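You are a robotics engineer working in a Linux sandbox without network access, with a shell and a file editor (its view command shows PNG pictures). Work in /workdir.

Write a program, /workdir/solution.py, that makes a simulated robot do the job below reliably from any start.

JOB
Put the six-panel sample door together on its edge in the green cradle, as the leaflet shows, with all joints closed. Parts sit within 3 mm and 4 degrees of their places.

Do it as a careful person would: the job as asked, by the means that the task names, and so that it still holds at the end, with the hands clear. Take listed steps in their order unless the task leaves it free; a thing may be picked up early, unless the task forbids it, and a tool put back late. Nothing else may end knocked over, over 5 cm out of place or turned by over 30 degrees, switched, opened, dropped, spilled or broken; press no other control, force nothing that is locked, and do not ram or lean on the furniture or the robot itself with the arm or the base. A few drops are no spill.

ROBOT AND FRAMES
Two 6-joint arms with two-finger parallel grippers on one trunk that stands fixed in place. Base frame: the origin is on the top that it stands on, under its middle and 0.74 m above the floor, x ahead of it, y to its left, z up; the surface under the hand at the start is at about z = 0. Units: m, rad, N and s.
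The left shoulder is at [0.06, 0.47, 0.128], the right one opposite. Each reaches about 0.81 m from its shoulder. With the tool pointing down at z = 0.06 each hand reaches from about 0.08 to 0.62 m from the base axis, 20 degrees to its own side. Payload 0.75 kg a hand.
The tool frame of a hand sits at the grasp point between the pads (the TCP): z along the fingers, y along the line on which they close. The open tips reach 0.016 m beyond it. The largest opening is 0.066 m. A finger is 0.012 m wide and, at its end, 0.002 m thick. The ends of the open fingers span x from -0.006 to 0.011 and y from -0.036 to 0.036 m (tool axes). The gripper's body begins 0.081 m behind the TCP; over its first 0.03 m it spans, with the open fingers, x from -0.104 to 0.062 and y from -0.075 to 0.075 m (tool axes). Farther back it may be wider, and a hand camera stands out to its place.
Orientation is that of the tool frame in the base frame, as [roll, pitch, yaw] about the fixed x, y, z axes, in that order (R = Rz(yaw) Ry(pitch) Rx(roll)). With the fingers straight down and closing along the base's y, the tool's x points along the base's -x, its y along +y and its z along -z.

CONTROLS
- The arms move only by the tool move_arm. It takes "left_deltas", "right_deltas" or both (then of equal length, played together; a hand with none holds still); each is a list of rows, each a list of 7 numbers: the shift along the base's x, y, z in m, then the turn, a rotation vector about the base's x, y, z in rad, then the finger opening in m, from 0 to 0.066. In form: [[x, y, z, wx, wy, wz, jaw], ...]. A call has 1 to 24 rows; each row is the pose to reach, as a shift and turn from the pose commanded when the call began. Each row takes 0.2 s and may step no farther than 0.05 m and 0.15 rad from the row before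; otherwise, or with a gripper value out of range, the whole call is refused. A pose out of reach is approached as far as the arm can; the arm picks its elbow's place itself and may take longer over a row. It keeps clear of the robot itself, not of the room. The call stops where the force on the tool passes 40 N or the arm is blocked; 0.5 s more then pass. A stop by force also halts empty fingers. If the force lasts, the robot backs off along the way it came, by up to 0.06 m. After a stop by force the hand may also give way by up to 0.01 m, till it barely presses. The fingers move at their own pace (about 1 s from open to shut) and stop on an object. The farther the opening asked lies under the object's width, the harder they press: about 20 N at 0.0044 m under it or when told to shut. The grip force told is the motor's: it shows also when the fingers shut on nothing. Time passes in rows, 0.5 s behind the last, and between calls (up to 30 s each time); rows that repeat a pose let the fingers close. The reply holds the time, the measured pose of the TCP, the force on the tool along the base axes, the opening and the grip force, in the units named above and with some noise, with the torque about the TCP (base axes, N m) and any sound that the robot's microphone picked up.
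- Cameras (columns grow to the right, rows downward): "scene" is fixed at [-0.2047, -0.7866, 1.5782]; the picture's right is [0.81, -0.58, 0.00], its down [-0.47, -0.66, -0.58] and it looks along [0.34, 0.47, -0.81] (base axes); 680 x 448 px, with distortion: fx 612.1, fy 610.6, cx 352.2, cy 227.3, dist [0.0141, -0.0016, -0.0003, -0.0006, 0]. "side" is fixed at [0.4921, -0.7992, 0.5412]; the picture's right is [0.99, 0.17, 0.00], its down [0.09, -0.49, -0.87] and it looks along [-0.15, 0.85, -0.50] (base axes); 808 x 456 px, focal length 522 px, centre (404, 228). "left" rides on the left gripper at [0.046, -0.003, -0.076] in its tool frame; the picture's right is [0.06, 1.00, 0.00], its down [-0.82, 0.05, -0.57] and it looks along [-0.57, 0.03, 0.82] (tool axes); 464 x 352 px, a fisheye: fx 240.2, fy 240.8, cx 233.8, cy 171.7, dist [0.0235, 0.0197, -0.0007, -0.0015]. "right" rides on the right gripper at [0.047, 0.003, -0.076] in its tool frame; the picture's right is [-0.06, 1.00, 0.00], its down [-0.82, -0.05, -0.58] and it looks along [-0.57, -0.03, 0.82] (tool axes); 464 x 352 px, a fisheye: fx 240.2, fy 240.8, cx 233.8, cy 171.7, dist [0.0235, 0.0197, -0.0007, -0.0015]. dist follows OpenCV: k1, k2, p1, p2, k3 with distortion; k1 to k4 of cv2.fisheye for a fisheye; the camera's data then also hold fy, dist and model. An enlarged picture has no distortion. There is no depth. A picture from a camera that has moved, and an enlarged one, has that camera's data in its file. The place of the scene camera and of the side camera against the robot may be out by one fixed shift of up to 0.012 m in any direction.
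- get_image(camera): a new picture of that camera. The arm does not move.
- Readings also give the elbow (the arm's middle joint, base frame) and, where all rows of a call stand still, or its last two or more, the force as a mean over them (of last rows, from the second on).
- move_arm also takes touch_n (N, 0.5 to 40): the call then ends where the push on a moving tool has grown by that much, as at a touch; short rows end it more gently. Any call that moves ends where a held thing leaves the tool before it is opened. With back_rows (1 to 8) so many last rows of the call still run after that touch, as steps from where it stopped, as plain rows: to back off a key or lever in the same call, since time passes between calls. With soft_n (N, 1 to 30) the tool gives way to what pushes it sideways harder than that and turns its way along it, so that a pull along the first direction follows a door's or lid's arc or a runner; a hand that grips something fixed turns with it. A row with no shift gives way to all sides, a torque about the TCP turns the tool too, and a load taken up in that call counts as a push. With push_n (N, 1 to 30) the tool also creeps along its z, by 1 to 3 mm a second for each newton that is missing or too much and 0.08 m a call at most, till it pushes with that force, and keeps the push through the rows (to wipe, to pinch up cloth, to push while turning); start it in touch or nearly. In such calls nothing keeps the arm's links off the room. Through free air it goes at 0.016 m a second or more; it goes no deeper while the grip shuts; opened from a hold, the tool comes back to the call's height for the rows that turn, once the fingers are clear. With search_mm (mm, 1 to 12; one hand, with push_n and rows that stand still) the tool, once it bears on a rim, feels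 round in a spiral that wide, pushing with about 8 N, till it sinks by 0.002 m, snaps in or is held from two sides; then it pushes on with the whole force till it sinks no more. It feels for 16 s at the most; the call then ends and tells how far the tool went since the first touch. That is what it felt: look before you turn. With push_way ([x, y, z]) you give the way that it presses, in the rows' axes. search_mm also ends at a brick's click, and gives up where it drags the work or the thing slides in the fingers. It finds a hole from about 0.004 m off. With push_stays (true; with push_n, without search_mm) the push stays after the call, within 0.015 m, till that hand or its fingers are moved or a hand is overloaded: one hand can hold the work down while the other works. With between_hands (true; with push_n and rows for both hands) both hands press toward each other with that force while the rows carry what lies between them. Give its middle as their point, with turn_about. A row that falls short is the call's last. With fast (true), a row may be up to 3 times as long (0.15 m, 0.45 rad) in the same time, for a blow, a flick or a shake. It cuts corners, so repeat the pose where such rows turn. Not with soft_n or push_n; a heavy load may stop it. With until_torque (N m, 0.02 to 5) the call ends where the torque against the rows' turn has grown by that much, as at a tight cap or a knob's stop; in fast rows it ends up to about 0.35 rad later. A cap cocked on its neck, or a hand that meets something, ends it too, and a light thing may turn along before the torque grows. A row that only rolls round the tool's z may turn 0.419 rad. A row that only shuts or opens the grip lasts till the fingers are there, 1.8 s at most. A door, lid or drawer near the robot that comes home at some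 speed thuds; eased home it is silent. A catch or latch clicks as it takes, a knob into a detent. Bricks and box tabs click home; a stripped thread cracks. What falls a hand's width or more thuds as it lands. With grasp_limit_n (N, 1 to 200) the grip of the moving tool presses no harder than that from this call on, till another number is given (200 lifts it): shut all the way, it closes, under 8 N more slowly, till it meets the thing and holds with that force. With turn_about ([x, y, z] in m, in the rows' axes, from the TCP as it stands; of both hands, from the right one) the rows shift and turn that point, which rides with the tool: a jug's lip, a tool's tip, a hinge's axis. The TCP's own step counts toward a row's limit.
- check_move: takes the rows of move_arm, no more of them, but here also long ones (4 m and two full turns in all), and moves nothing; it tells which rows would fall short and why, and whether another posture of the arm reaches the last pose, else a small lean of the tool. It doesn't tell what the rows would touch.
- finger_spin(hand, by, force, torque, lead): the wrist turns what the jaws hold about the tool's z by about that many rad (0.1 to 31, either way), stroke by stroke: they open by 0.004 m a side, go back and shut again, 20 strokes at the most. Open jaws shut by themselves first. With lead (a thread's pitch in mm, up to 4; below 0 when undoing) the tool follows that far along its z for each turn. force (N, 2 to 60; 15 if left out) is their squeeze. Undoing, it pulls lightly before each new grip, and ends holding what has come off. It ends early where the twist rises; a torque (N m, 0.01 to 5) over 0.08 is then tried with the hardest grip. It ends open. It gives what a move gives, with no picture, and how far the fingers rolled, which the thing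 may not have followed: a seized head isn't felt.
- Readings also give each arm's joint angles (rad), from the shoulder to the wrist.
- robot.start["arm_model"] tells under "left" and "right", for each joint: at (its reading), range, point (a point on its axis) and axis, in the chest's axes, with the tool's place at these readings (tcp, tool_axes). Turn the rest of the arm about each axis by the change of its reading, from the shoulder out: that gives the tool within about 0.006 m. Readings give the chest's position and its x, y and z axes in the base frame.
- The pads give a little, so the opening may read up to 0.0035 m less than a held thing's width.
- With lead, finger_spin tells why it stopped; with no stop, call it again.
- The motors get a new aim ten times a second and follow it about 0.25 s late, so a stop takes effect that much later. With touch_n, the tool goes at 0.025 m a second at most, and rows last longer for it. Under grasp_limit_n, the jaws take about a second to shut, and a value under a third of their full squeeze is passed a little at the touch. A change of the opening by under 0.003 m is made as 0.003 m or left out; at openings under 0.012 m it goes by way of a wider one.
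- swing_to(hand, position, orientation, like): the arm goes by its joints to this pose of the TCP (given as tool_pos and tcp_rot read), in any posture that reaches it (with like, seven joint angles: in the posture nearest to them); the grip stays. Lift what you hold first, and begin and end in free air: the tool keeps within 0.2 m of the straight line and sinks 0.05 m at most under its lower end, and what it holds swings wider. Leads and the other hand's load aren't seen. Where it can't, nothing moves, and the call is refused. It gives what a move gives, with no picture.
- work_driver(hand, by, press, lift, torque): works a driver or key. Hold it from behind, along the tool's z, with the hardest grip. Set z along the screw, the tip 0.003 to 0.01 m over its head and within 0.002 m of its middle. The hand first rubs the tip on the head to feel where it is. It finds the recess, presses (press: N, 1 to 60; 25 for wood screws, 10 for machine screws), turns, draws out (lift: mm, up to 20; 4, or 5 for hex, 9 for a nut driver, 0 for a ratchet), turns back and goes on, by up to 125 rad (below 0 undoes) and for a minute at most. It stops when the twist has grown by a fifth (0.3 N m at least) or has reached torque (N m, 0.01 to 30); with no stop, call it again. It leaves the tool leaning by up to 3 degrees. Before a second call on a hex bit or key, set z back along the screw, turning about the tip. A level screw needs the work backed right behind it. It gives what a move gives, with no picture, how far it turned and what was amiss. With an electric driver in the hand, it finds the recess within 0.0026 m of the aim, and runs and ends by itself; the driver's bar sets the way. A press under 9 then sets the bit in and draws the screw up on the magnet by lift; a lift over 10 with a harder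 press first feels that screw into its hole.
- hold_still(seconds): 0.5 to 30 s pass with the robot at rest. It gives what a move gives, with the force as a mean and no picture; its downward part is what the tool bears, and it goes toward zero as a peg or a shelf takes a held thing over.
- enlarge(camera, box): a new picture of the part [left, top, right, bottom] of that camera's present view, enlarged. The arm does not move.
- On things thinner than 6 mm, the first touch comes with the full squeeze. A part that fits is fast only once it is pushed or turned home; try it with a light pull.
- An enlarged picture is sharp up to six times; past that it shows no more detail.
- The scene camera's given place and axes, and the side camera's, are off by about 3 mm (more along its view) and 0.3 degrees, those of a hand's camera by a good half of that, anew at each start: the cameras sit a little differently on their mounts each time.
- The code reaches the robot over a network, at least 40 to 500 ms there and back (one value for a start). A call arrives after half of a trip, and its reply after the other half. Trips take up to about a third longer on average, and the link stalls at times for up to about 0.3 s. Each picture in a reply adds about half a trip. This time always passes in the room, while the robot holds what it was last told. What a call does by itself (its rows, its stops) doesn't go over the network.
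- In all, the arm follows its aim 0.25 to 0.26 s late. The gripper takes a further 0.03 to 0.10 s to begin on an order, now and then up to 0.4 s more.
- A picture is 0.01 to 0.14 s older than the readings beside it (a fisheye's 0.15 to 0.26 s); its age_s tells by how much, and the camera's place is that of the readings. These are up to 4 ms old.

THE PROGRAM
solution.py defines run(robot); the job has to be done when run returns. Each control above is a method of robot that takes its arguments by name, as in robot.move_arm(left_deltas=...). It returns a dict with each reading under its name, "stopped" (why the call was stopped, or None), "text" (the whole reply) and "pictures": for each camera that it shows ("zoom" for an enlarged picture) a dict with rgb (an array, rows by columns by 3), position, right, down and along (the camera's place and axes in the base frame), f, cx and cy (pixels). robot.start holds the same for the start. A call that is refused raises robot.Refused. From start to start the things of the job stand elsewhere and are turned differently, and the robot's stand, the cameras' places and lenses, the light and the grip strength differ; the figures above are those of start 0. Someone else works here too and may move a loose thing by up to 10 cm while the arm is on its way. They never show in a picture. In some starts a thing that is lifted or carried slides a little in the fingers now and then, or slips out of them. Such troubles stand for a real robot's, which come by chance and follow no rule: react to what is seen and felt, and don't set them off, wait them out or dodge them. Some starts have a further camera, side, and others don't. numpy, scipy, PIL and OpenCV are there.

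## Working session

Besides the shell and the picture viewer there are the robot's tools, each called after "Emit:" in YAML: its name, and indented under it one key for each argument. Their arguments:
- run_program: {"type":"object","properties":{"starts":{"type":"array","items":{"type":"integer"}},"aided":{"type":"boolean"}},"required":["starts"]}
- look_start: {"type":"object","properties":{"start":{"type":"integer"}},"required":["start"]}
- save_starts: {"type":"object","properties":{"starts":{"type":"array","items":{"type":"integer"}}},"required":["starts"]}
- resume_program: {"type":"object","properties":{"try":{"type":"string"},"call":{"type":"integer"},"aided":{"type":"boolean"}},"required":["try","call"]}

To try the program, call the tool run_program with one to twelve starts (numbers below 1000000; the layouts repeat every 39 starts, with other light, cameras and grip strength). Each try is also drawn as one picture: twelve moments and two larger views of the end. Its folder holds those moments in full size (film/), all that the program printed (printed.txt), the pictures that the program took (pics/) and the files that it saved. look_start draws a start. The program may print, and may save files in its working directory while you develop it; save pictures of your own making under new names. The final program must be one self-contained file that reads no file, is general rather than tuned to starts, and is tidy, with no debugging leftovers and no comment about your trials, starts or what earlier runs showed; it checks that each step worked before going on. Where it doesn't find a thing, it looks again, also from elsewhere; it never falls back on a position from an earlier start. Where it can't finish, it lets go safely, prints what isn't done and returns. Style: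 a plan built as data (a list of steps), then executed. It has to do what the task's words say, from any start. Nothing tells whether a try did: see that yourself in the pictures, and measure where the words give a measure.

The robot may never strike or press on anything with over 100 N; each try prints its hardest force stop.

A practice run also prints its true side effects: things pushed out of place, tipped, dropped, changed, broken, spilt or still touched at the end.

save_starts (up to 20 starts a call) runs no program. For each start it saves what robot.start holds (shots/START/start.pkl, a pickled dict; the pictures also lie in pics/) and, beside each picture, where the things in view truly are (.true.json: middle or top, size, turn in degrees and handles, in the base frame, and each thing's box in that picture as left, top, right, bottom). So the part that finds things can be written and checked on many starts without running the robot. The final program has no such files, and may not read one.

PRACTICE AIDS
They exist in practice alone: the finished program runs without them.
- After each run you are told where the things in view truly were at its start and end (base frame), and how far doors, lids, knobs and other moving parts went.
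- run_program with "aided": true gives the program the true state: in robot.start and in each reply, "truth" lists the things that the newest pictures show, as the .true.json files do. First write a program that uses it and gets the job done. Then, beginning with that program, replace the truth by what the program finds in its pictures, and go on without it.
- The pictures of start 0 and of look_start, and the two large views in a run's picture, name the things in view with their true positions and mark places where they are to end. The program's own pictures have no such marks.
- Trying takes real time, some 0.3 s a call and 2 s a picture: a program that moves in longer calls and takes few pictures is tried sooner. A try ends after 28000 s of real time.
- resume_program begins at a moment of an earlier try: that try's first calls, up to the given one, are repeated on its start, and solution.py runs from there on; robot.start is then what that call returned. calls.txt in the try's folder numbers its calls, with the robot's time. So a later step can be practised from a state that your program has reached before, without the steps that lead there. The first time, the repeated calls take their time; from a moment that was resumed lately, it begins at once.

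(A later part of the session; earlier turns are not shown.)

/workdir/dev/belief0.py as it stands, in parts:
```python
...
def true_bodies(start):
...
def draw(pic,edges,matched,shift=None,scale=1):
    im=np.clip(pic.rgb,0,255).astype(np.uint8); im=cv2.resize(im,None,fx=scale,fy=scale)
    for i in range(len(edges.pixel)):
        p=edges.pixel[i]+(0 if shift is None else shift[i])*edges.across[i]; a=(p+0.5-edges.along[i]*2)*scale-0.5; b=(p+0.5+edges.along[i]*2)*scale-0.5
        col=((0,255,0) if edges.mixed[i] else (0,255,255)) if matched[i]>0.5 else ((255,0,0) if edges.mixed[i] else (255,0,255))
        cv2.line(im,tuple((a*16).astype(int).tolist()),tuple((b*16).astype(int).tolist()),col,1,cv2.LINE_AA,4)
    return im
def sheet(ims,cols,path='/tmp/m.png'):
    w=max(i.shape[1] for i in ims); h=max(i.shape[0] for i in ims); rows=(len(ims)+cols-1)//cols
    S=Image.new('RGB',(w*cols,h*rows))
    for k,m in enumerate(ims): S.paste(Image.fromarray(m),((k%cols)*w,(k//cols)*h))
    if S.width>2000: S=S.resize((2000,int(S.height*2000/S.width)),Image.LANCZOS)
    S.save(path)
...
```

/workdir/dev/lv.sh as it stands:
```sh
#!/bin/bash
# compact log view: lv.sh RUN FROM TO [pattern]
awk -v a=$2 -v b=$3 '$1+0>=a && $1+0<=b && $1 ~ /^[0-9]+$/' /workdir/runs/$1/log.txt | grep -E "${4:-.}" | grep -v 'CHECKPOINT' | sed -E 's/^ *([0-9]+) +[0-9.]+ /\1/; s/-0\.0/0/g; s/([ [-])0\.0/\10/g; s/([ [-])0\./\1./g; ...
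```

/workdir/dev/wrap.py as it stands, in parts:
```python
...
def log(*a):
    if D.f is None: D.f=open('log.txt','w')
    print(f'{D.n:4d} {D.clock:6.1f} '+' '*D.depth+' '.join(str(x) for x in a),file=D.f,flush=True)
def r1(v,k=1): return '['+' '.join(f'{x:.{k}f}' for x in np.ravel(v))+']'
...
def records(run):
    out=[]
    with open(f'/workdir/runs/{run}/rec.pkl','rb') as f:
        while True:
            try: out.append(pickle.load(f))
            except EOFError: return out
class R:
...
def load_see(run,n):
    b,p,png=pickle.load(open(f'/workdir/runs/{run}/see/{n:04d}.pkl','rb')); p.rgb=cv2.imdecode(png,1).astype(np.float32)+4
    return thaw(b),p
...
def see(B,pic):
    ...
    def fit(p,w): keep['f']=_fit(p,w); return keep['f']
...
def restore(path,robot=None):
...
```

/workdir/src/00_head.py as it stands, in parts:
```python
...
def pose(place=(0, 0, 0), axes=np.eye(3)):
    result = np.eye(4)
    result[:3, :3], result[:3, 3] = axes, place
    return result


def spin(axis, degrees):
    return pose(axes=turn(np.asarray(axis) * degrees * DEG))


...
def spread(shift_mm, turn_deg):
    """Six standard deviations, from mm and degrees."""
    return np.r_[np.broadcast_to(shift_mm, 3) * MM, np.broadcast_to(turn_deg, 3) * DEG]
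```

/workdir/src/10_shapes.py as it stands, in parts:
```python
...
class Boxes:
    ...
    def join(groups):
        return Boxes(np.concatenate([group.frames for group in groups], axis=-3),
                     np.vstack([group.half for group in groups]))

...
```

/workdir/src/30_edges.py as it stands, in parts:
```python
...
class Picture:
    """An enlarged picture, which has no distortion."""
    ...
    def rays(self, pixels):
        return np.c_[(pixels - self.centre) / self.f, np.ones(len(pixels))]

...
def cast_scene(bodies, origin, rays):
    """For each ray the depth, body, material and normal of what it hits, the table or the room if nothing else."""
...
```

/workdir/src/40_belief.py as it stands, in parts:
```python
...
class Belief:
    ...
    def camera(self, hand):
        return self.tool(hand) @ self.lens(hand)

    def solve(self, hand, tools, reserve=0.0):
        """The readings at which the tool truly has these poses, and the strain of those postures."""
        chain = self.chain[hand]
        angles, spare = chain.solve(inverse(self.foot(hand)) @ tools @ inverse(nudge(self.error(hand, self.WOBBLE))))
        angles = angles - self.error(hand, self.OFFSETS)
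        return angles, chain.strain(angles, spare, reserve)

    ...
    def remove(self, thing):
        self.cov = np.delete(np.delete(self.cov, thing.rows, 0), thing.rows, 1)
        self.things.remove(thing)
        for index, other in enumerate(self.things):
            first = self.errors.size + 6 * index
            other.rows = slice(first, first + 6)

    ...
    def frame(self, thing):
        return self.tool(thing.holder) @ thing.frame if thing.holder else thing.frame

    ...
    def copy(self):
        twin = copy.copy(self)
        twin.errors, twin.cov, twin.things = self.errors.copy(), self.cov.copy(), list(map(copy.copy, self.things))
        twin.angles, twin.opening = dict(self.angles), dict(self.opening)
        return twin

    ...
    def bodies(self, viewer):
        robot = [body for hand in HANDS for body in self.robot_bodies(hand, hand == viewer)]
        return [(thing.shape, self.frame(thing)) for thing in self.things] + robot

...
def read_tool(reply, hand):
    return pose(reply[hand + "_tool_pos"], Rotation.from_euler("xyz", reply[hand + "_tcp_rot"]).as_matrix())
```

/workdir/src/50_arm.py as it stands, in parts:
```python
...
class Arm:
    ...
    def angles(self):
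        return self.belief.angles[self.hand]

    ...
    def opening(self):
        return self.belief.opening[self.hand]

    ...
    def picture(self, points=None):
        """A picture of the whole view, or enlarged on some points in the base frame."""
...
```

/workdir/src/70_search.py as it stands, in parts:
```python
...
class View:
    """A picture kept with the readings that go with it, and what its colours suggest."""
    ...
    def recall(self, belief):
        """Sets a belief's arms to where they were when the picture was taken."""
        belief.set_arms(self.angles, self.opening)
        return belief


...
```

View /tmp/m1.png

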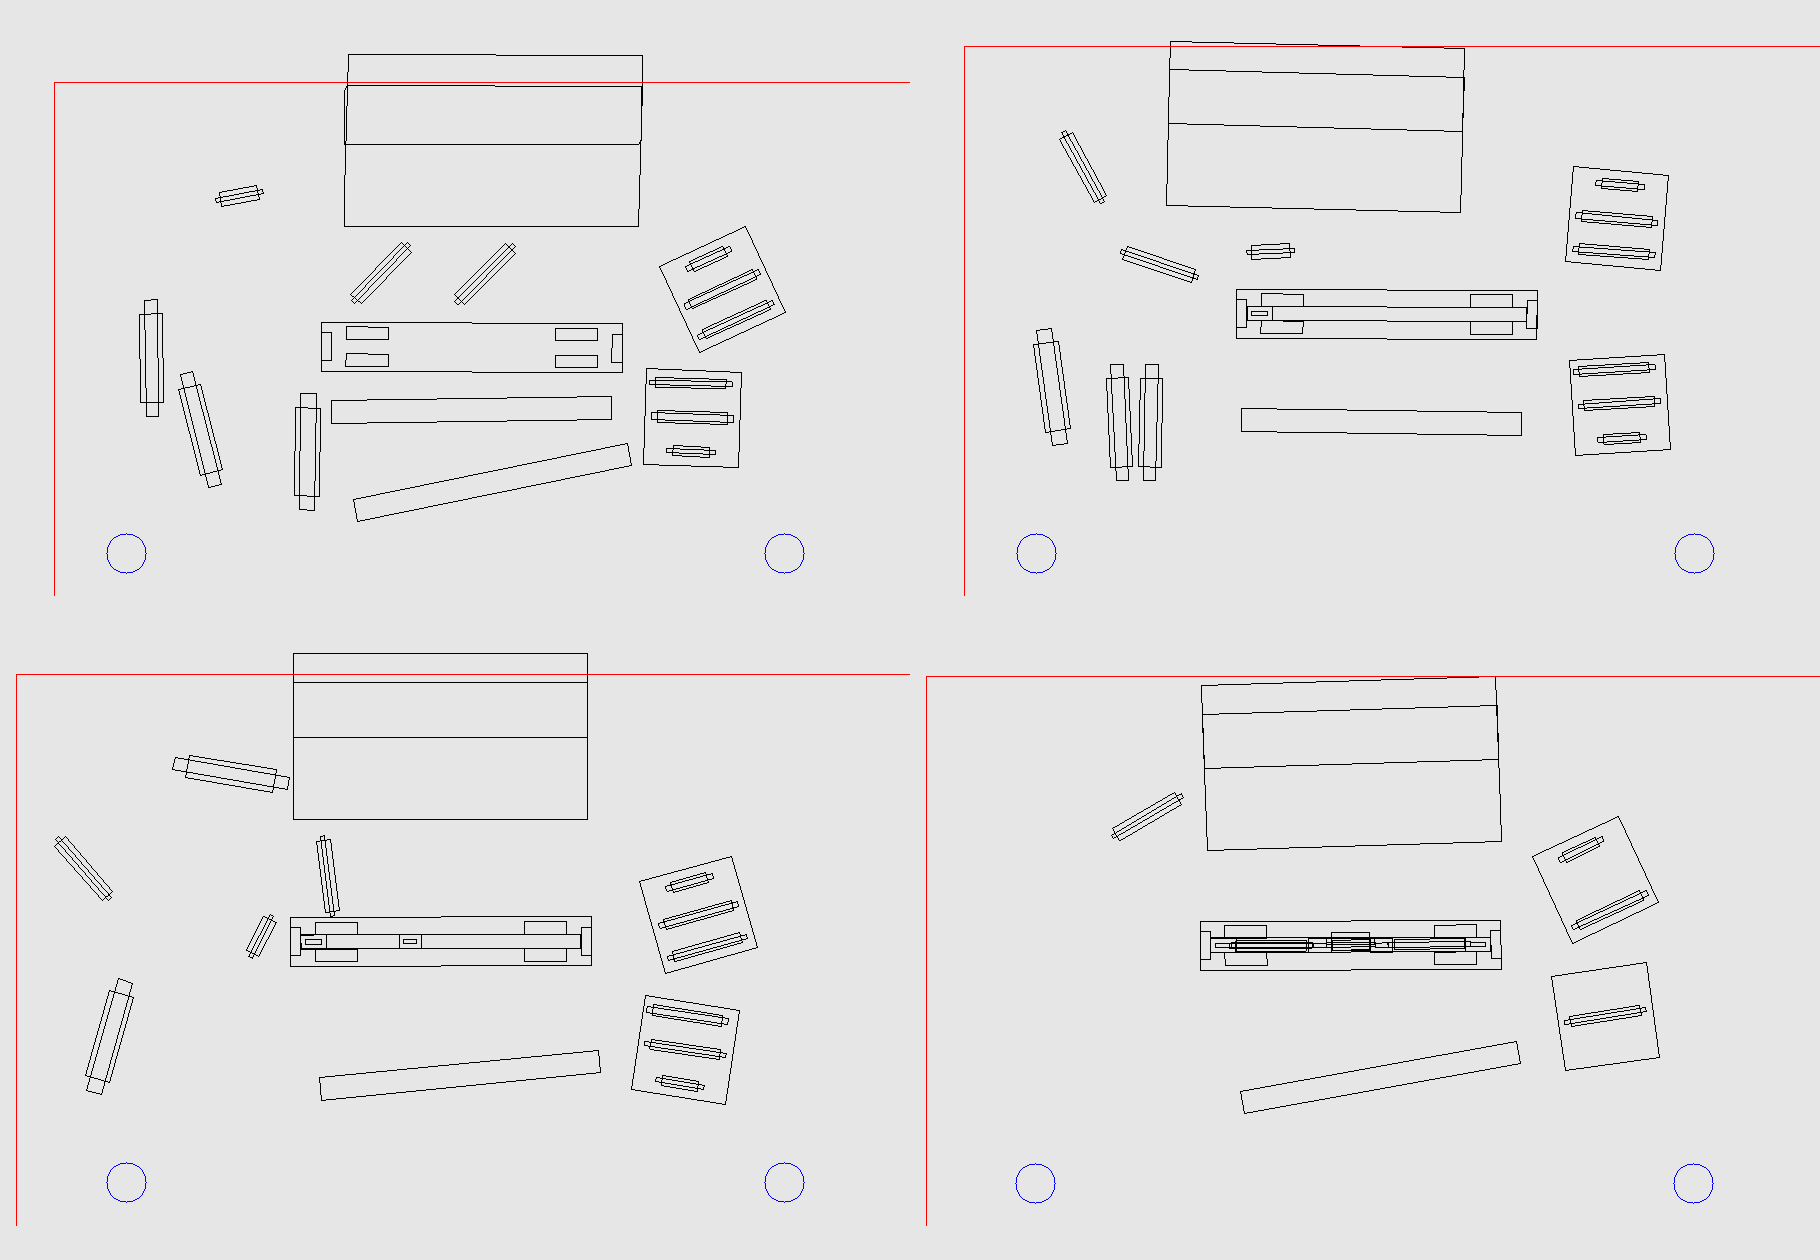

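View /workdir/runs/025_start9/film.png

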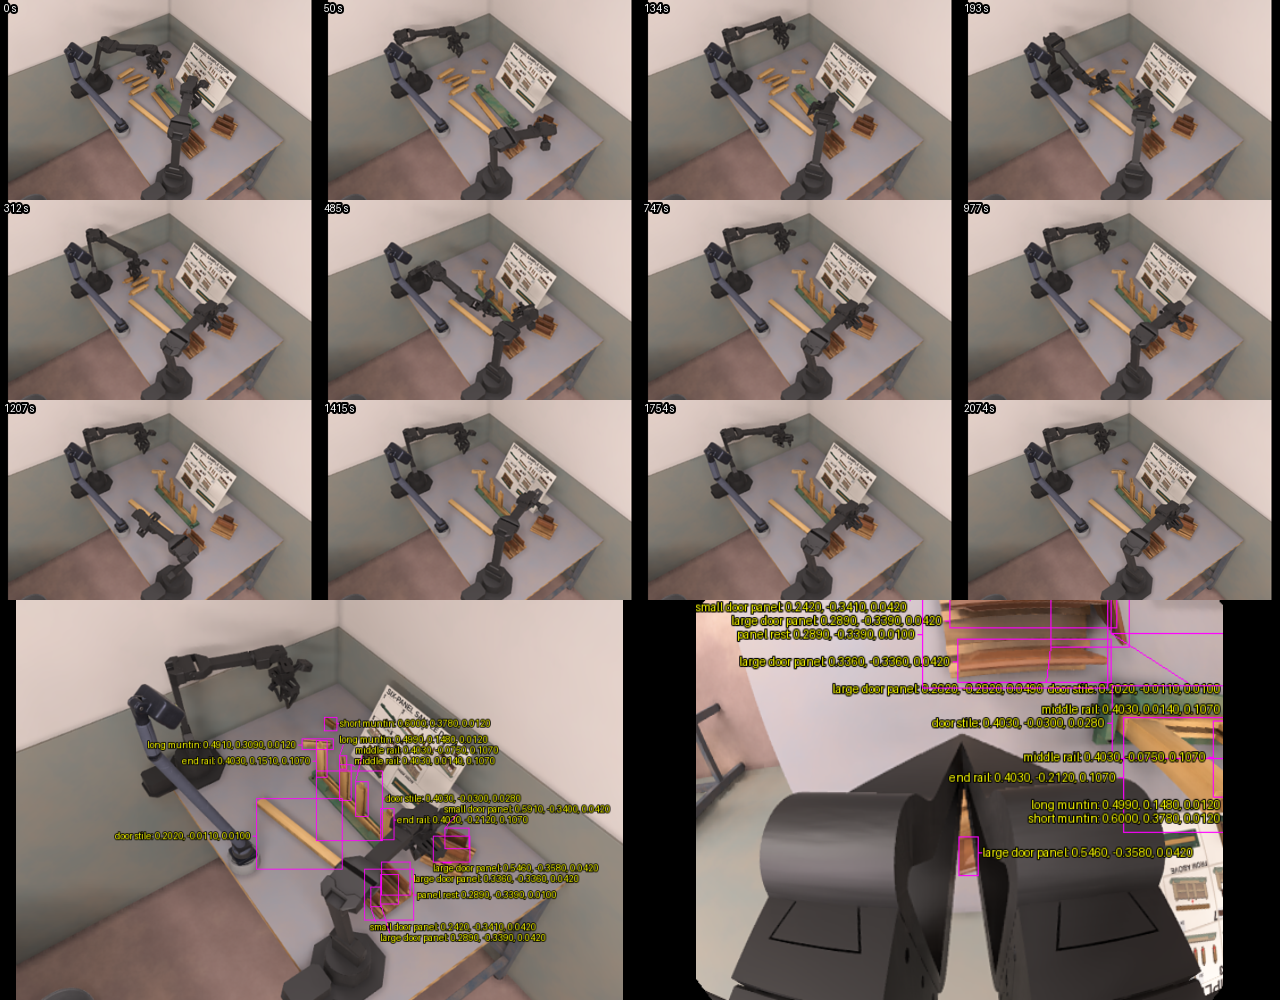

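```bash
cd /workdir; cat >> dev/wrap.py <<'EOF'
def load_views(run,B,lo,hi):
    """the Views of a run between two call numbers"""
    views=[]; last=None; recs=records(run); first=next(r[1] for r in recs if r[0]=='call')
    files=sorted(glob.glob(f'/workdir/runs/{run}/pics/*_zoom.png'),key=lambda f:int(os.path.basename(f).split('_')[0]))
    calls=[r for r in recs if r[0]=='call']; zooms=[r for r in calls if r[2]=='enlarge']; files=files[len(files)-len(zooms):]; F={r[1]:f for r,f in zip(zooms,files)}
    for _,n,k,kw,o,pics in calls:
        if k=='move_arm': last=o
        elif lo<=n<=hi and last:
            d=dict(pics['zoom'],rgb=np.array(Image.open(F[n]).convert('RGB'))); b=B.copy()
            for h in HANDS: b.angles[h]=b.chain[h].solve(read_tool(last,h))[0]; b.opening[h]=last[h+'_gripper_width']
            v=View(b,Picture(kw['camera'],d)); v.n=n; views.append(v)
    return views
def overlay(B,views,size=None):
    ims=[]
    for v in views:
        f=v.recall(B.copy()).fit(v.picture,range(len(B.things)))
        im=draw(v.picture,f.edges,f.matched) if f else v.picture.rgb.clip(0,255).astype(np.uint8)
        cv2.putText(im,str(getattr(v,'n','')),(4,16),0,.55,(255,255,0),1,cv2.LINE_AA); ims.append(im)
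    return ims
EOF
cat > /tmp/a.py <<'EOF'
import sys; sys.path.insert(0,'/workdir/dev')
from wrap import *
job=restore(glob.glob('/workdir/runs/025_start9/ck/5_*_335.pkl')[0]); B=job.belief
idx=int(glob.glob('/workdir/runs/025_start9/ck/5_*_335.pkl')[0].split('_')[-2]); B.remove(B.things[idx])
V=load_views('025_start9',B,336,385); print([v.n for v in V],V[0].picture.size,V[0].picture.f)
sheet([v.picture.rgb.clip(0,255).astype(np.uint8) for v in V[:9]],3)
EOF
python /tmp/a.py; W=150 dev/lv.sh 025_start9 296 345
```

```text
[337, 339, 341, 344, 346, 348, 350, 352, 354, 356, 358, 361, 363, 365, 367, 369, 371, 373, 375, 379, 381, 383, 385] [464 464] 252.8
296see r *endrai:6 dT [.2 .1] slip [-.1 -.1 .4 .1 0 .3] off [-.9 .6 .3 -.3 -.3 -.3]
296let_go right
297 jaw r 31 -> 31.0 F .1
298 push r lag [2.5 1.1 .6 .1 -.3 -.1] F [1.4 -.8 .6] 
299is_seated end rail left
300 see l leafle:5 dT [.6 .1] off [-.9 -.9 .4 0 0 -.3]
300 -> True
300STEP 5 lower left panel
300pick large panel cost 14.4 right w14 at [18 0 5] z[-.64 00 -.77] meet [294 -6 212] next w14 at [-18 0 -9] z[-.50 00 .87]
301 grasp right large panel
302 jaw r 66 -> 66.0 F 0
304 see r rest:4 rest:6 largep:1 largep:4 dT [1.5 .2] 
304 TROUBLE in grasp a large panel is not where it was
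304 TROUBLE in pick a large panel is not where it was
304CAUGHT lower left panel: a large panel is not where it was
304LOST large panel [349 -341 39]
304relocate lower left panel large panel
310 examine
310FOUND large panel [348 -335 37] up [02 02 1.00]
310pick large panel cost 14.7 right w14 at [18 0 5] z[-.50 00 -.87] meet [293 -42 190] next w14 at [-18 0 -9] z[-.50 00 .87]
310 grasp right large panel
311 jaw r 66 -> 66.0 F .1
314 see r smallp:1 dT [1.1 .3] 
314 TROUBLE in grasp a small panel is not where it was
314 TROUBLE in pick a small panel is not where it was
314CAUGHT lower left panel: a small panel is not where it was
314LOST small panel [599 -337 42]
314relocate lower left panel small panel
320 examine
320FOUND small panel [597 -336 42] up [08 01 1.00]
320pick large panel cost 14.7 right w14 at [18 0 5] z[-.50 00 -.87] meet [319 -51 251] next w14 at [-18 0 -9] z[-.50 00 .87]
320 grasp right large panel
321 jaw r 66 -> 66.0 F .1
323 see r rest:6 smallp:3 dT [1.1 .3] 
324 jaw r 26 -> 26.0 F 0
326 see r rest:6 dT [.6 .1] 
327 settle 1 .2 [-1.7 3.1 3.7 -.1 .1 .1] -> [-.3 .1 -.1 -.1 0 0]
328 push r lag [.8 1.5 -.8 .1 0 -.1] F [.9 .7 0] 
329 see r dT [1.4 .4] 
331 settle 2 .8 [1.3 2.7 -.5 -.1 .8 -.3] -> [.1 .1 -.5 -.2 .7 -.8]
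332 jaw r 0 -> 13.0 F 32.6
333 push r lag [1.1 1.0 .7 .1 -.1 -.3] F [0 0 -.7] 
334 see r *largep:8 smallp:6 dT [1.2 .3] slip [-5.9 -.1 -1.8 .2 -3.2 -.4] 
334hand_over large panel cost 14.1 right w14 at [22 -0 -0] z[-.45 00 -.89] meet [250 29 327] next w14 at [-18 0 -9] z[-.50 00 .87]
335 !! right stopped in row 14 (right hand): the held thing left the tool; the commanded pose is now the measured one ['heard: thud'] F [-.2 -.3 .4]
335 TROUBLE in hand_over a large panel is not where it was
335CAUGHT lower left panel: a large panel is not where it was
335LOST large panel [291 -141 404]
335relocate lower left panel large panel
341 examine
341 survey
```

View /tmp/m.png

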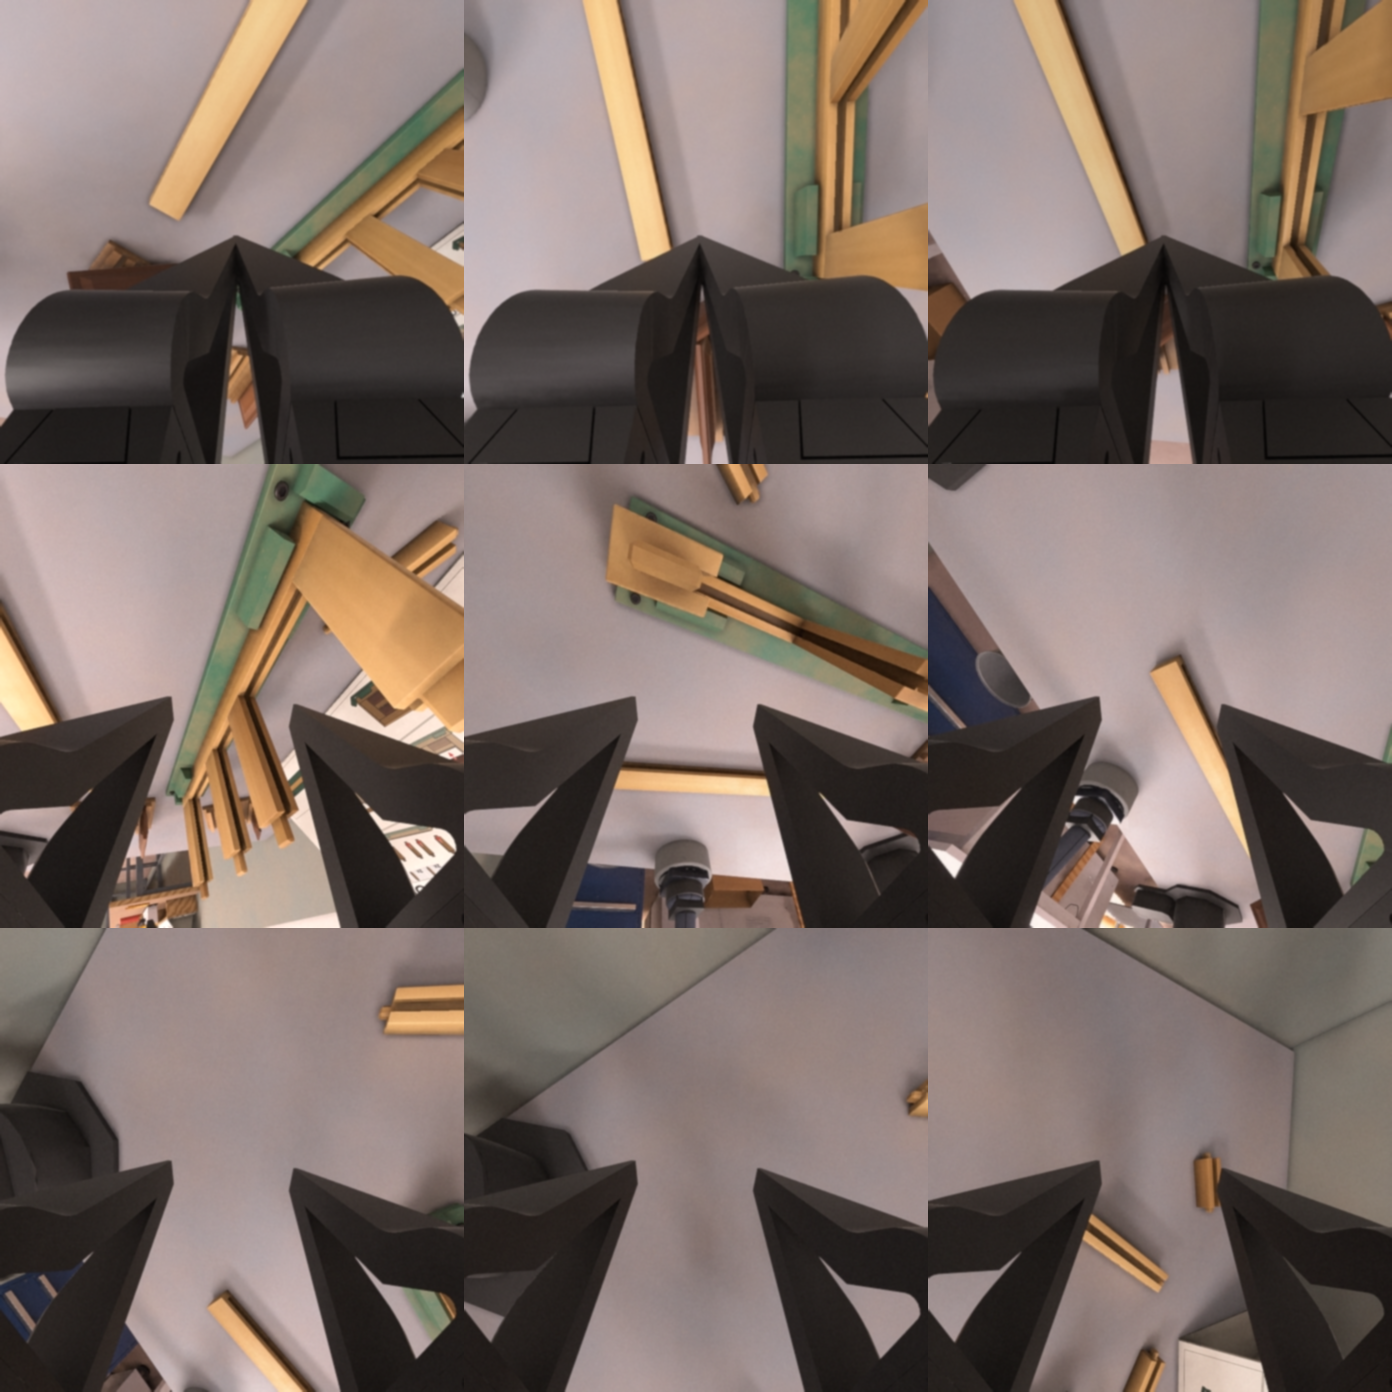

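```bash
cd /workdir; cat > /tmp/a.py <<'EOF'
import sys; sys.path.insert(0,'/workdir/dev')
from wrap import *
job=restore(glob.glob('/workdir/runs/025_start9/ck/5_*_335.pkl')[0]); B=job.belief
idx=int(glob.glob('/workdir/runs/025_start9/ck/5_*_335.pkl')[0].split('_')[-2]); B.remove(B.things[idx])
V=load_views('025_start9',B,360,385)
sheet([v.picture.rgb.clip(0,255).astype(np.uint8) for v in V if v.n in(363,365,367,371)]+[np.array(Image.open(f'/workdir/runs/025_start9/ov/{n:04d}.jpg')) for n in (304,314,323,334)],4)
EOF
python /tmp/a.py
```

```text
(no output)
```

View /tmp/m.png

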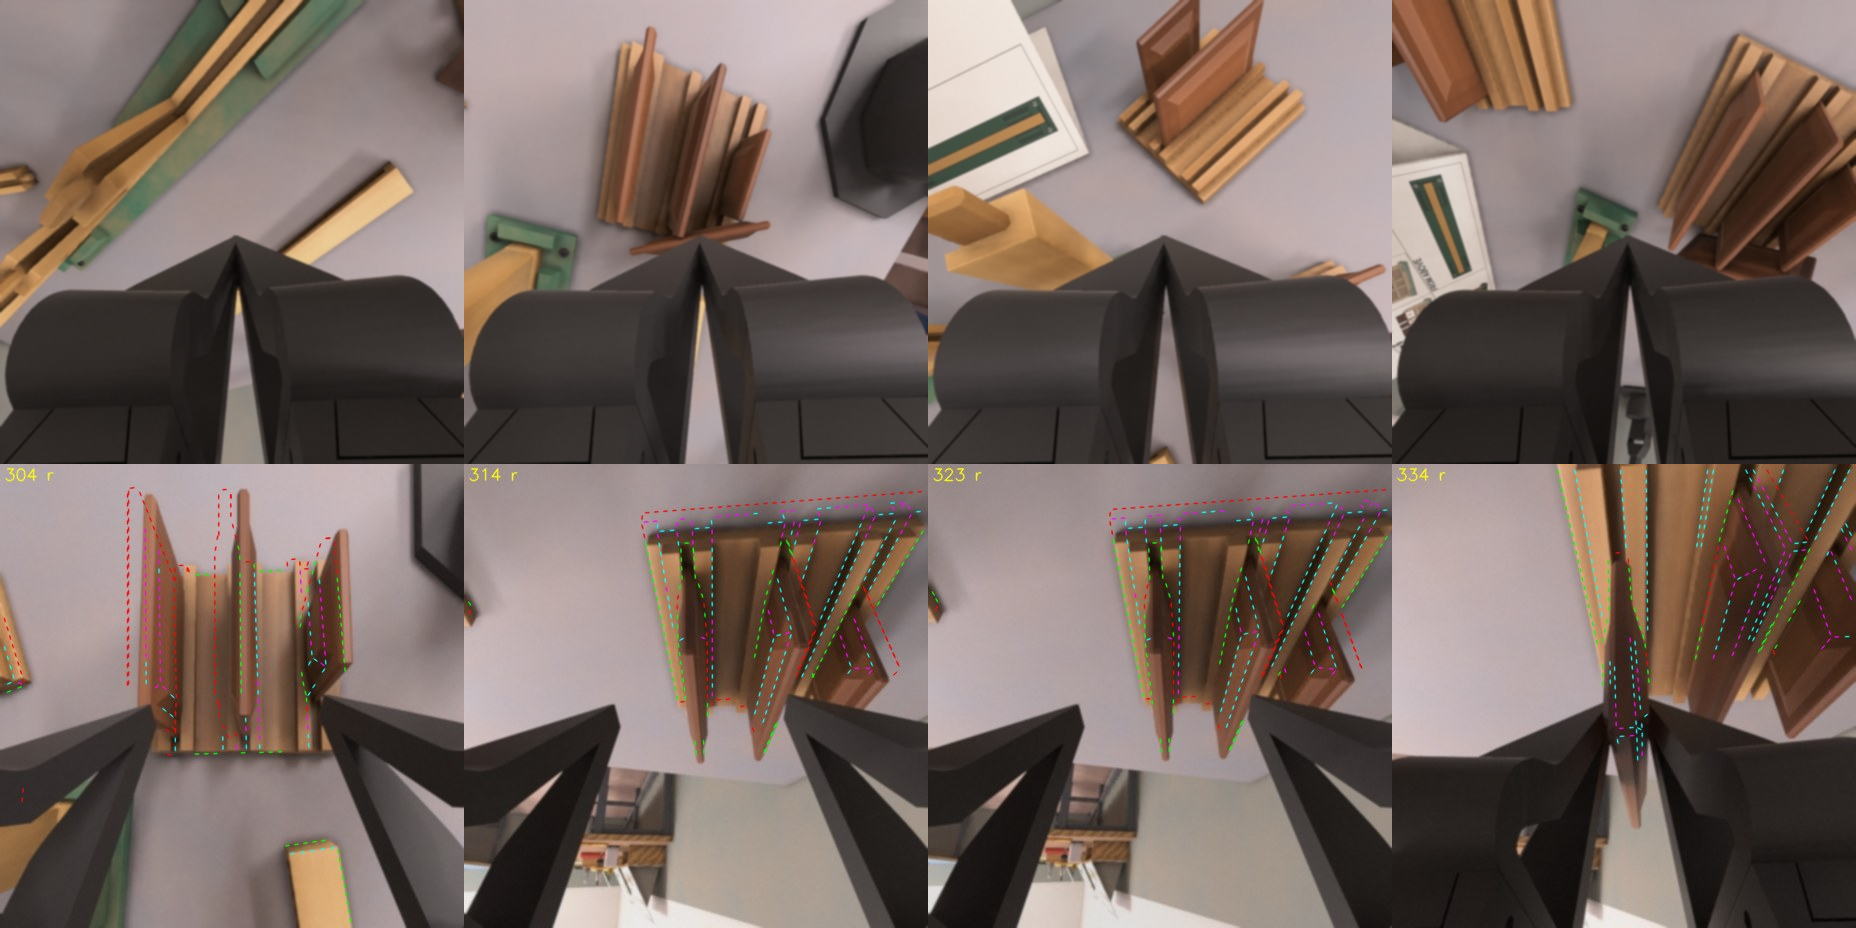

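```bash
cd /workdir; cat >> dev/wrap.py <<'EOF'
def compare(B,s,skip=()):
    TB=true_bodies(s); pairs=[]
    for t in B.things:
        c=[T for k,T in TB if k==t.kind and np.linalg.norm(t.frame[:3,3]-T[:3,3])<.03]
        if c and not t.holder and t.place is None: pairs.append((t,min(c,key=lambda T:np.linalg.norm(t.frame[:3,3]-T[:3,3]))))
    a=np.array([T[:2,3]@[1,1j] for t,T in pairs]); b=np.array([t.frame[:2,3]@[1,1j] for t,T in pairs]); r=((a-a.mean())*np.conj(b-b.mean())).sum(); r/=abs(r)
    sh=a.mean()-r*b.mean(); G=pose([sh.real,sh.imag,0])@spin(EZ,np.degrees(np.angle(r))); bad=[]; worst=np.zeros(6)
    for t,T in pairs:
        e=min((gap(G@t.frame@S,T) for S in HALF_TURNS),key=lambda e:np.linalg.norm(e[3:]))/spread(1,1)
        if np.abs(e[:3]).max()>2.5 or np.abs(e[3:]).max()>3: bad.append(f'{t.kind}{r1(T[:2,3]*1e3,0)}{r1(e,0)}')
        else: worst=np.maximum(worst,np.abs(e))
    return f'n{len(pairs)} gauge {(a-b).mean()*1e3:.0f} {np.degrees(np.angle(r)):.1f} worst {r1(worst)} BAD {" ".join(bad)}'
EOF
cat > /tmp/a.py <<'EOF'
import sys; sys.path.insert(0,'/workdir/dev')
from wrap import *
for d in sorted(glob.glob('/workdir/runs/02[35]_*')):
    s=int(d.split('start')[1])
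    for k in (1,5):
        if os.path.exists(f'{d}/ck/{k}.pkl'): print(d[14:],k,compare(restore(f'{d}/ck/{k}.pkl').belief,s)[:330])
EOF
python /tmp/a.py
```

```text
023_start10 1 n16 gauge -1+1j -0.1 worst [1.6 2.4 1.0 0.8 1.7 0.6] BAD large panel[296 -396][2 5 -2 1 1 2] large panel[248 -393][2 3 -2 0 -0 1] end rail[242 465][1 -3 0 0 0 -1]
023_start10 5 n12 gauge -1+0j -0.1 worst [1.2 1.5 1.5 1.3 1.6 0.8] BAD large panel[296 -396][3 4 -2 1 0 2] large panel[248 -393][2 3 -2 0 -0 1] long muntin[496 338][-1 -3 -0 -0 -0 -0]
023_start11 1 n16 gauge -1-1j -0.3 worst [1.6 2.1 1.2 0.5 1.2 0.9] BAD large panel[244 -324][1 1 -3 -0 1 -0] large panel[199 -305][2 1 -3 0 0 -1]
023_start11 5 n12 gauge -1-1j -0.3 worst [0.8 2.1 0.7 0.4 1.1 0.9] BAD large panel[244 -324][1 0 -3 -0 1 -0] large panel[199 -305][1 0 -3 0 0 -1]
023_start14 1 n16 gauge 4+2j 0.4 worst [1.5 2.5 2.1 1.0 2.5 1.2] BAD large panel[416 -363][-1 3 -1 1 -0 0]
023_start14 5 n12 gauge 5+2j 0.3 worst [1.5 2.0 2.1 1.0 2.5 1.1] BAD large panel[416 -363][-1 3 -1 1 -0 0]
023_start4 1 n16 gauge 2+0j -0.3 worst [1.7 2.0 2.2 1.0 2.4 0.8] BAD large panel[347 -338][0 3 -2 -0 1 1]
023_start4 5 n11 gauge 2+0j -0.2 worst [1.8 1.6 2.2 0.5 1.9 0.8] BAD large panel[347 -338][0 3 -2 -0 1 1]
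023_start7 1 n16 gauge 3-3j -0.4 worst [1.2 1.8 1.9 0.4 0.9 0.9] BAD large panel[539 -295][-0 1 -0 -0 4 0]
023_start7 5 n12 gauge 1-4j -0.5 worst [1.1 1.8 1.9 0.6 0.8 0.9] BAD large panel[539 -295][-0 1 -1 1 4 1]
023_start9 1 n16 gauge -7-0j 0.1 worst [1.9 2.1 1.7 0.9 1.9 0.9] BAD large panel[337 -336][1 2 -1 0 3 -0] end rail[279 441][1 -3 -0 0 0 -0]
025_start17 1 n16 gauge 8-5j -0.0 worst [1.0 1.3 2.4 0.4 2.2 0.8] BAD large panel[278 -327][0 0 -1 -1 -4 0]
025_start17 5 n12 gauge 9-5j -0.0 worst [0.8 1.7 2.5 0.6 2.2 0.5] BAD large panel[278 -327][0 0 -1 -1 -4 -0]
025_start19 1 n16 gauge 1+1j 0.3 worst [1.3 2.4 1.0 1.6 2.5 0.6] BAD large panel[295 -361][2 3 -1 2 -1 -0] end rail[254 479][1 -3 -0 0 0 -0] short muntin[393 473][-1 -3 -0 -0 -0 0]
025_start19 5 n12 gauge 1+1j 0.2 worst [1.5 2.5 1.2 1.6 2.6 0.7] BAD short muntin[393 473][-0 -3 -0 0 -0 0]
025_start20 1 n16 gauge 2-3j -0.2 worst [1.8 2.4 2.1 0.4 2.0 0.6] BAD large panel[261 -394][1 1 -1 -1 -5 -0] small panel[214 -382][2 1 -1 0 -3 0]
025_start20 5 n12 gauge 1-4j -0.3 worst [0.9 1.4 2.1 0.6 1.8 0.6] BAD large panel[261 -394][1 1 -1 -1 -5 -0] small panel[214 -382][2 0 -1 0 -3 0]
025_start24 1 n16 gauge 1-0j -0.2 worst [2.4 2.2 1.3 1.2 1.1 0.7] BAD large panel[294 -332][1 1 -1 -2 -4 0] large panel[249 -317][4 5 -1 -0 0 0] end rail[292 522][1 -3 0 0 -0 -0]
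025_start24 5 n12 gauge 1-1j -0.2 worst [1.7 2.4 0.8 0.6 0.9 0.7] BAD large panel[294 -332][1 0 -1 -2 -4 0] large panel[249 -317][4 5 -1 -0 0 0]
025_start25 1 n16 gauge -2-1j 0.1 worst [1.9 2.3 0.6 1.0 2.7 1.7] BAD 
025_start25 5 n12 gauge -2-1j 0.1 worst [1.9 2.3 0.6 0.7 2.2 1.7] BAD 
025_start26 1 n16 gauge 4-3j -1.0 worst [2.4 1.6 2.2 1.0 1.8 1.1] BAD long muntin[473 541][-1 -3 -0 -0 0 0]
025_start26 5 n12 gauge 2-4j -1.1 worst [2.2 2.3 2.2 1.1 1.7 1.5] BAD 
025_start28 1 n16 gauge -3+0j 0.4 worst [1.2 2.4 0.9 1.3 1.4 0.6] BAD 
025_start28 5 n12 gauge -1+0j 0.3 worst [1.1 2.1 1.0 1.3 1.2 0.6] BAD 
025_start29 1 n16 gauge 1+1j 0.2 worst [1.9 1.8 0.9 0.6 1.6 0.8] BAD large panel[322 -361][2 6 -0 -0 1 -0] end rail[297 451][1 -3 -0 0 0 0]
025_start30 1 n16 gauge -2-0j -0.2 worst [1.4 2.3 2.1 0.6 1.2 0.6] BAD large panel[294 -337][2 5 -1 0 2 0] long muntin[510 533][-2 -3 -0 -0 -0 -0]
025_start4 1 n16 gauge 2+0j -0.2 worst [2.0 2.1 1.7 1.1 2.2 0.8] BAD large panel[347 -338][-0 5 -1 -0 3 -0]
025_start4 5 n12 gauge 2-0j -0.3 worst [2.1 1.5 1.7 0.7 1.8 0.7] BAD large panel[347 -338][-0 4 -1 -0 3 -0]
025_start9 1 n16 gauge -10-2j -0.1 worst [2.3 1.0 0.3 0.2 1.0 0.6] BAD large panel[547 -357][-3 1 0 -1 1 0] large panel[503 -376][-5 5 0 -1 2 -1] large panel[337 -336][4 -7 -3 1 2 2] large panel[289 -338][3 1 -1 -0 0 2] small panel[241 -341][3 6 0 0 3 1] end rail[279 441][1 -3 -0 0 0 -0]
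025_start9 5 n12 gauge -9-2j -0.0 worst [2.1 1.4 0.4 0.3 0.9 0.5] BAD large panel[547 -357][-3 1 0 -0 0 0] large panel[503 -376][-5 4 1 -0 1 -0] large panel[337 -336][4 -7 -3 1 2 1] large panel[289 -338][3 1 -1 -0 0 2] small panel[241 -341][3 6 0 0 3 1]
```

```bash
cd /workdir; cat > /tmp/a.py <<'EOF'
import sys; sys.path.insert(0,'/workdir/dev')
from wrap import *
for run in ['025_start9','025_start17','025_start19','025_start20','025_start24','025_start25','025_start26','025_start28','025_start4','023_start7','023_start10']:
    ns=[int(os.path.basename(f)[:4]) for f in sorted(glob.glob(f'/workdir/runs/{run}/see/*.pkl'))]; acc={}
    for n in ns[::4]:
        B,p=load_see(run,n)
        if p.f>300: continue
        B.see(p); v=View(B,p); cam=B.camera(p.hand)
        px=np.stack(np.meshgrid(*[np.arange(2,s,4) for s in p.size]),2); bodies=B.bodies(p.hand)
        d,o,m,_=cast_scene(bodies,cam[:3,3],p.rays(px.reshape(-1,2))@cam[:3,:3].T)
        isrest=np.array([t.kind=='rest' for t in B.things]+[False]*20)[o]; m=np.where(isrest,8,m).reshape(px.shape[:2]).astype(np.uint8)
        ok=(cv2.erode(m,np.ones((3,3)))==cv2.dilate(m,np.ones((3,3))))&(d.reshape(m.shape)<.45)
        logs=np.log(cv2.resize(p.rgb,None,fx=.5,fy=.5,interpolation=cv2.INTER_AREA))
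        grey=(v.lit>0)&(np.abs(logs[...,0]-logs[...,2])<0.35)&(logs[...,1]<logs[...,::2].mean(2))
        L=(logs-np.median(logs[grey],axis=0))[1::2,1::2]; w=v.signs['wood'][1::2,1::2]; lit=v.lit[1::2,1::2]
        for k in(TABLE,OAK,WALNUT,8,GREEN):
            s=ok&(m==k); acc.setdefault(k,[]).append(np.c_[L[s],w[s],lit[s]])
    out=[]
    for k,name in((TABLE,'tab'),(GREEN,'grn'),(OAK,'oak'),(8,'rest'),(WALNUT,'wal')):
        a=np.vstack(acc[k]); l=a[:,4].mean(); a=a[a[:,4]>0]; h=(a[:,0]-a[:,1])/np.maximum(a[:,0]-a[:,2],.1)
        out.append(f'{name} lit{l:.2f} w{a[:,3].mean():.2f}'+(f' hue{r1(np.percentile(h,[5,50,95]),2)}' if k in(OAK,8,WALNUT) else ''))
    print(run[4:],' | '.join(out).replace('0.','.'))
EOF
python /tmp/a.py
```

```text
start9 tab lit.98 w.00 | grn lit.96 w.00 | oak lit.99 w.99 hue[.29 .33 .40] | rest lit.94 w.89 hue[.21 .40 .46] | wal lit.69 w.92 hue[.40 .50 .58]
start17 tab lit.99 w.00 | grn lit.97 w.00 | oak lit.97 w.99 hue[.26 .34 .38] | rest lit.94 w.93 hue[.37 .40 .47] | wal lit.83 w.95 hue[.49 .54 .60]
start19 tab lit.98 w.00 | grn lit.98 w.00 | oak lit.99 w.97 hue[.12 .31 .38] | rest lit.99 w.93 hue[.34 .40 .46] | wal lit.97 w.93 hue[.48 .53 .59]
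start20 tab lit.99 w.00 | grn lit.91 w.00 | oak lit.97 w.97 hue[.29 .33 .40] | rest lit.95 w.89 hue[.36 .40 .46] | wal lit.72 w.91 hue[.47 .53 .59]
start24 tab lit.98 w.00 | grn lit.89 w.00 | oak lit.96 w.98 hue[.28 .33 .38] | rest lit.91 w.97 hue[.37 .41 .46] | wal lit.81 w.90 hue[.46 .54 .61]
start25 tab lit.99 w.00 | grn lit.88 w.00 | oak lit.98 w.96 hue[.29 .34 .40] | rest lit.90 w.97 hue[.36 .41 .45] | wal lit.72 w.87 hue[.48 .54 .63]
start26 tab lit.99 w.00 | grn lit.99 w.01 | oak lit.96 w.95 hue[.15 .32 .37] | rest lit.98 w.95 hue[.36 .40 .45] | wal lit.94 w.86 hue[.47 .53 .61]
start28 tab lit.99 w.00 | grn lit.96 w.00 | oak lit.96 w.98 hue[.31 .34 .39] | rest lit.97 w.90 hue[.38 .41 .47] | wal lit.81 w.92 hue[.48 .54 .62]
start4 tab lit.99 w.00 | grn lit.94 w.00 | oak lit.94 w.99 hue[.29 .34 .38] | rest lit.94 w.97 hue[.37 .42 .46] | wal lit.60 w.87 hue[.48 .54 .61]
start7 tab lit.98 w.00 | grn lit.95 w.00 | oak lit.95 w.98 hue[.28 .33 .39] | rest lit.93 w.94 hue[.36 .40 .47] | wal lit.80 w.86 hue[.48 .54 .63]
start10 tab lit.99 w.00 | grn lit.92 w.00 | oak lit.95 w.94 hue[.07 .35 .43] | rest lit.99 w.82 hue[.35 .40 .47] | wal lit.92 w.88 hue[.47 .55 .64]
```

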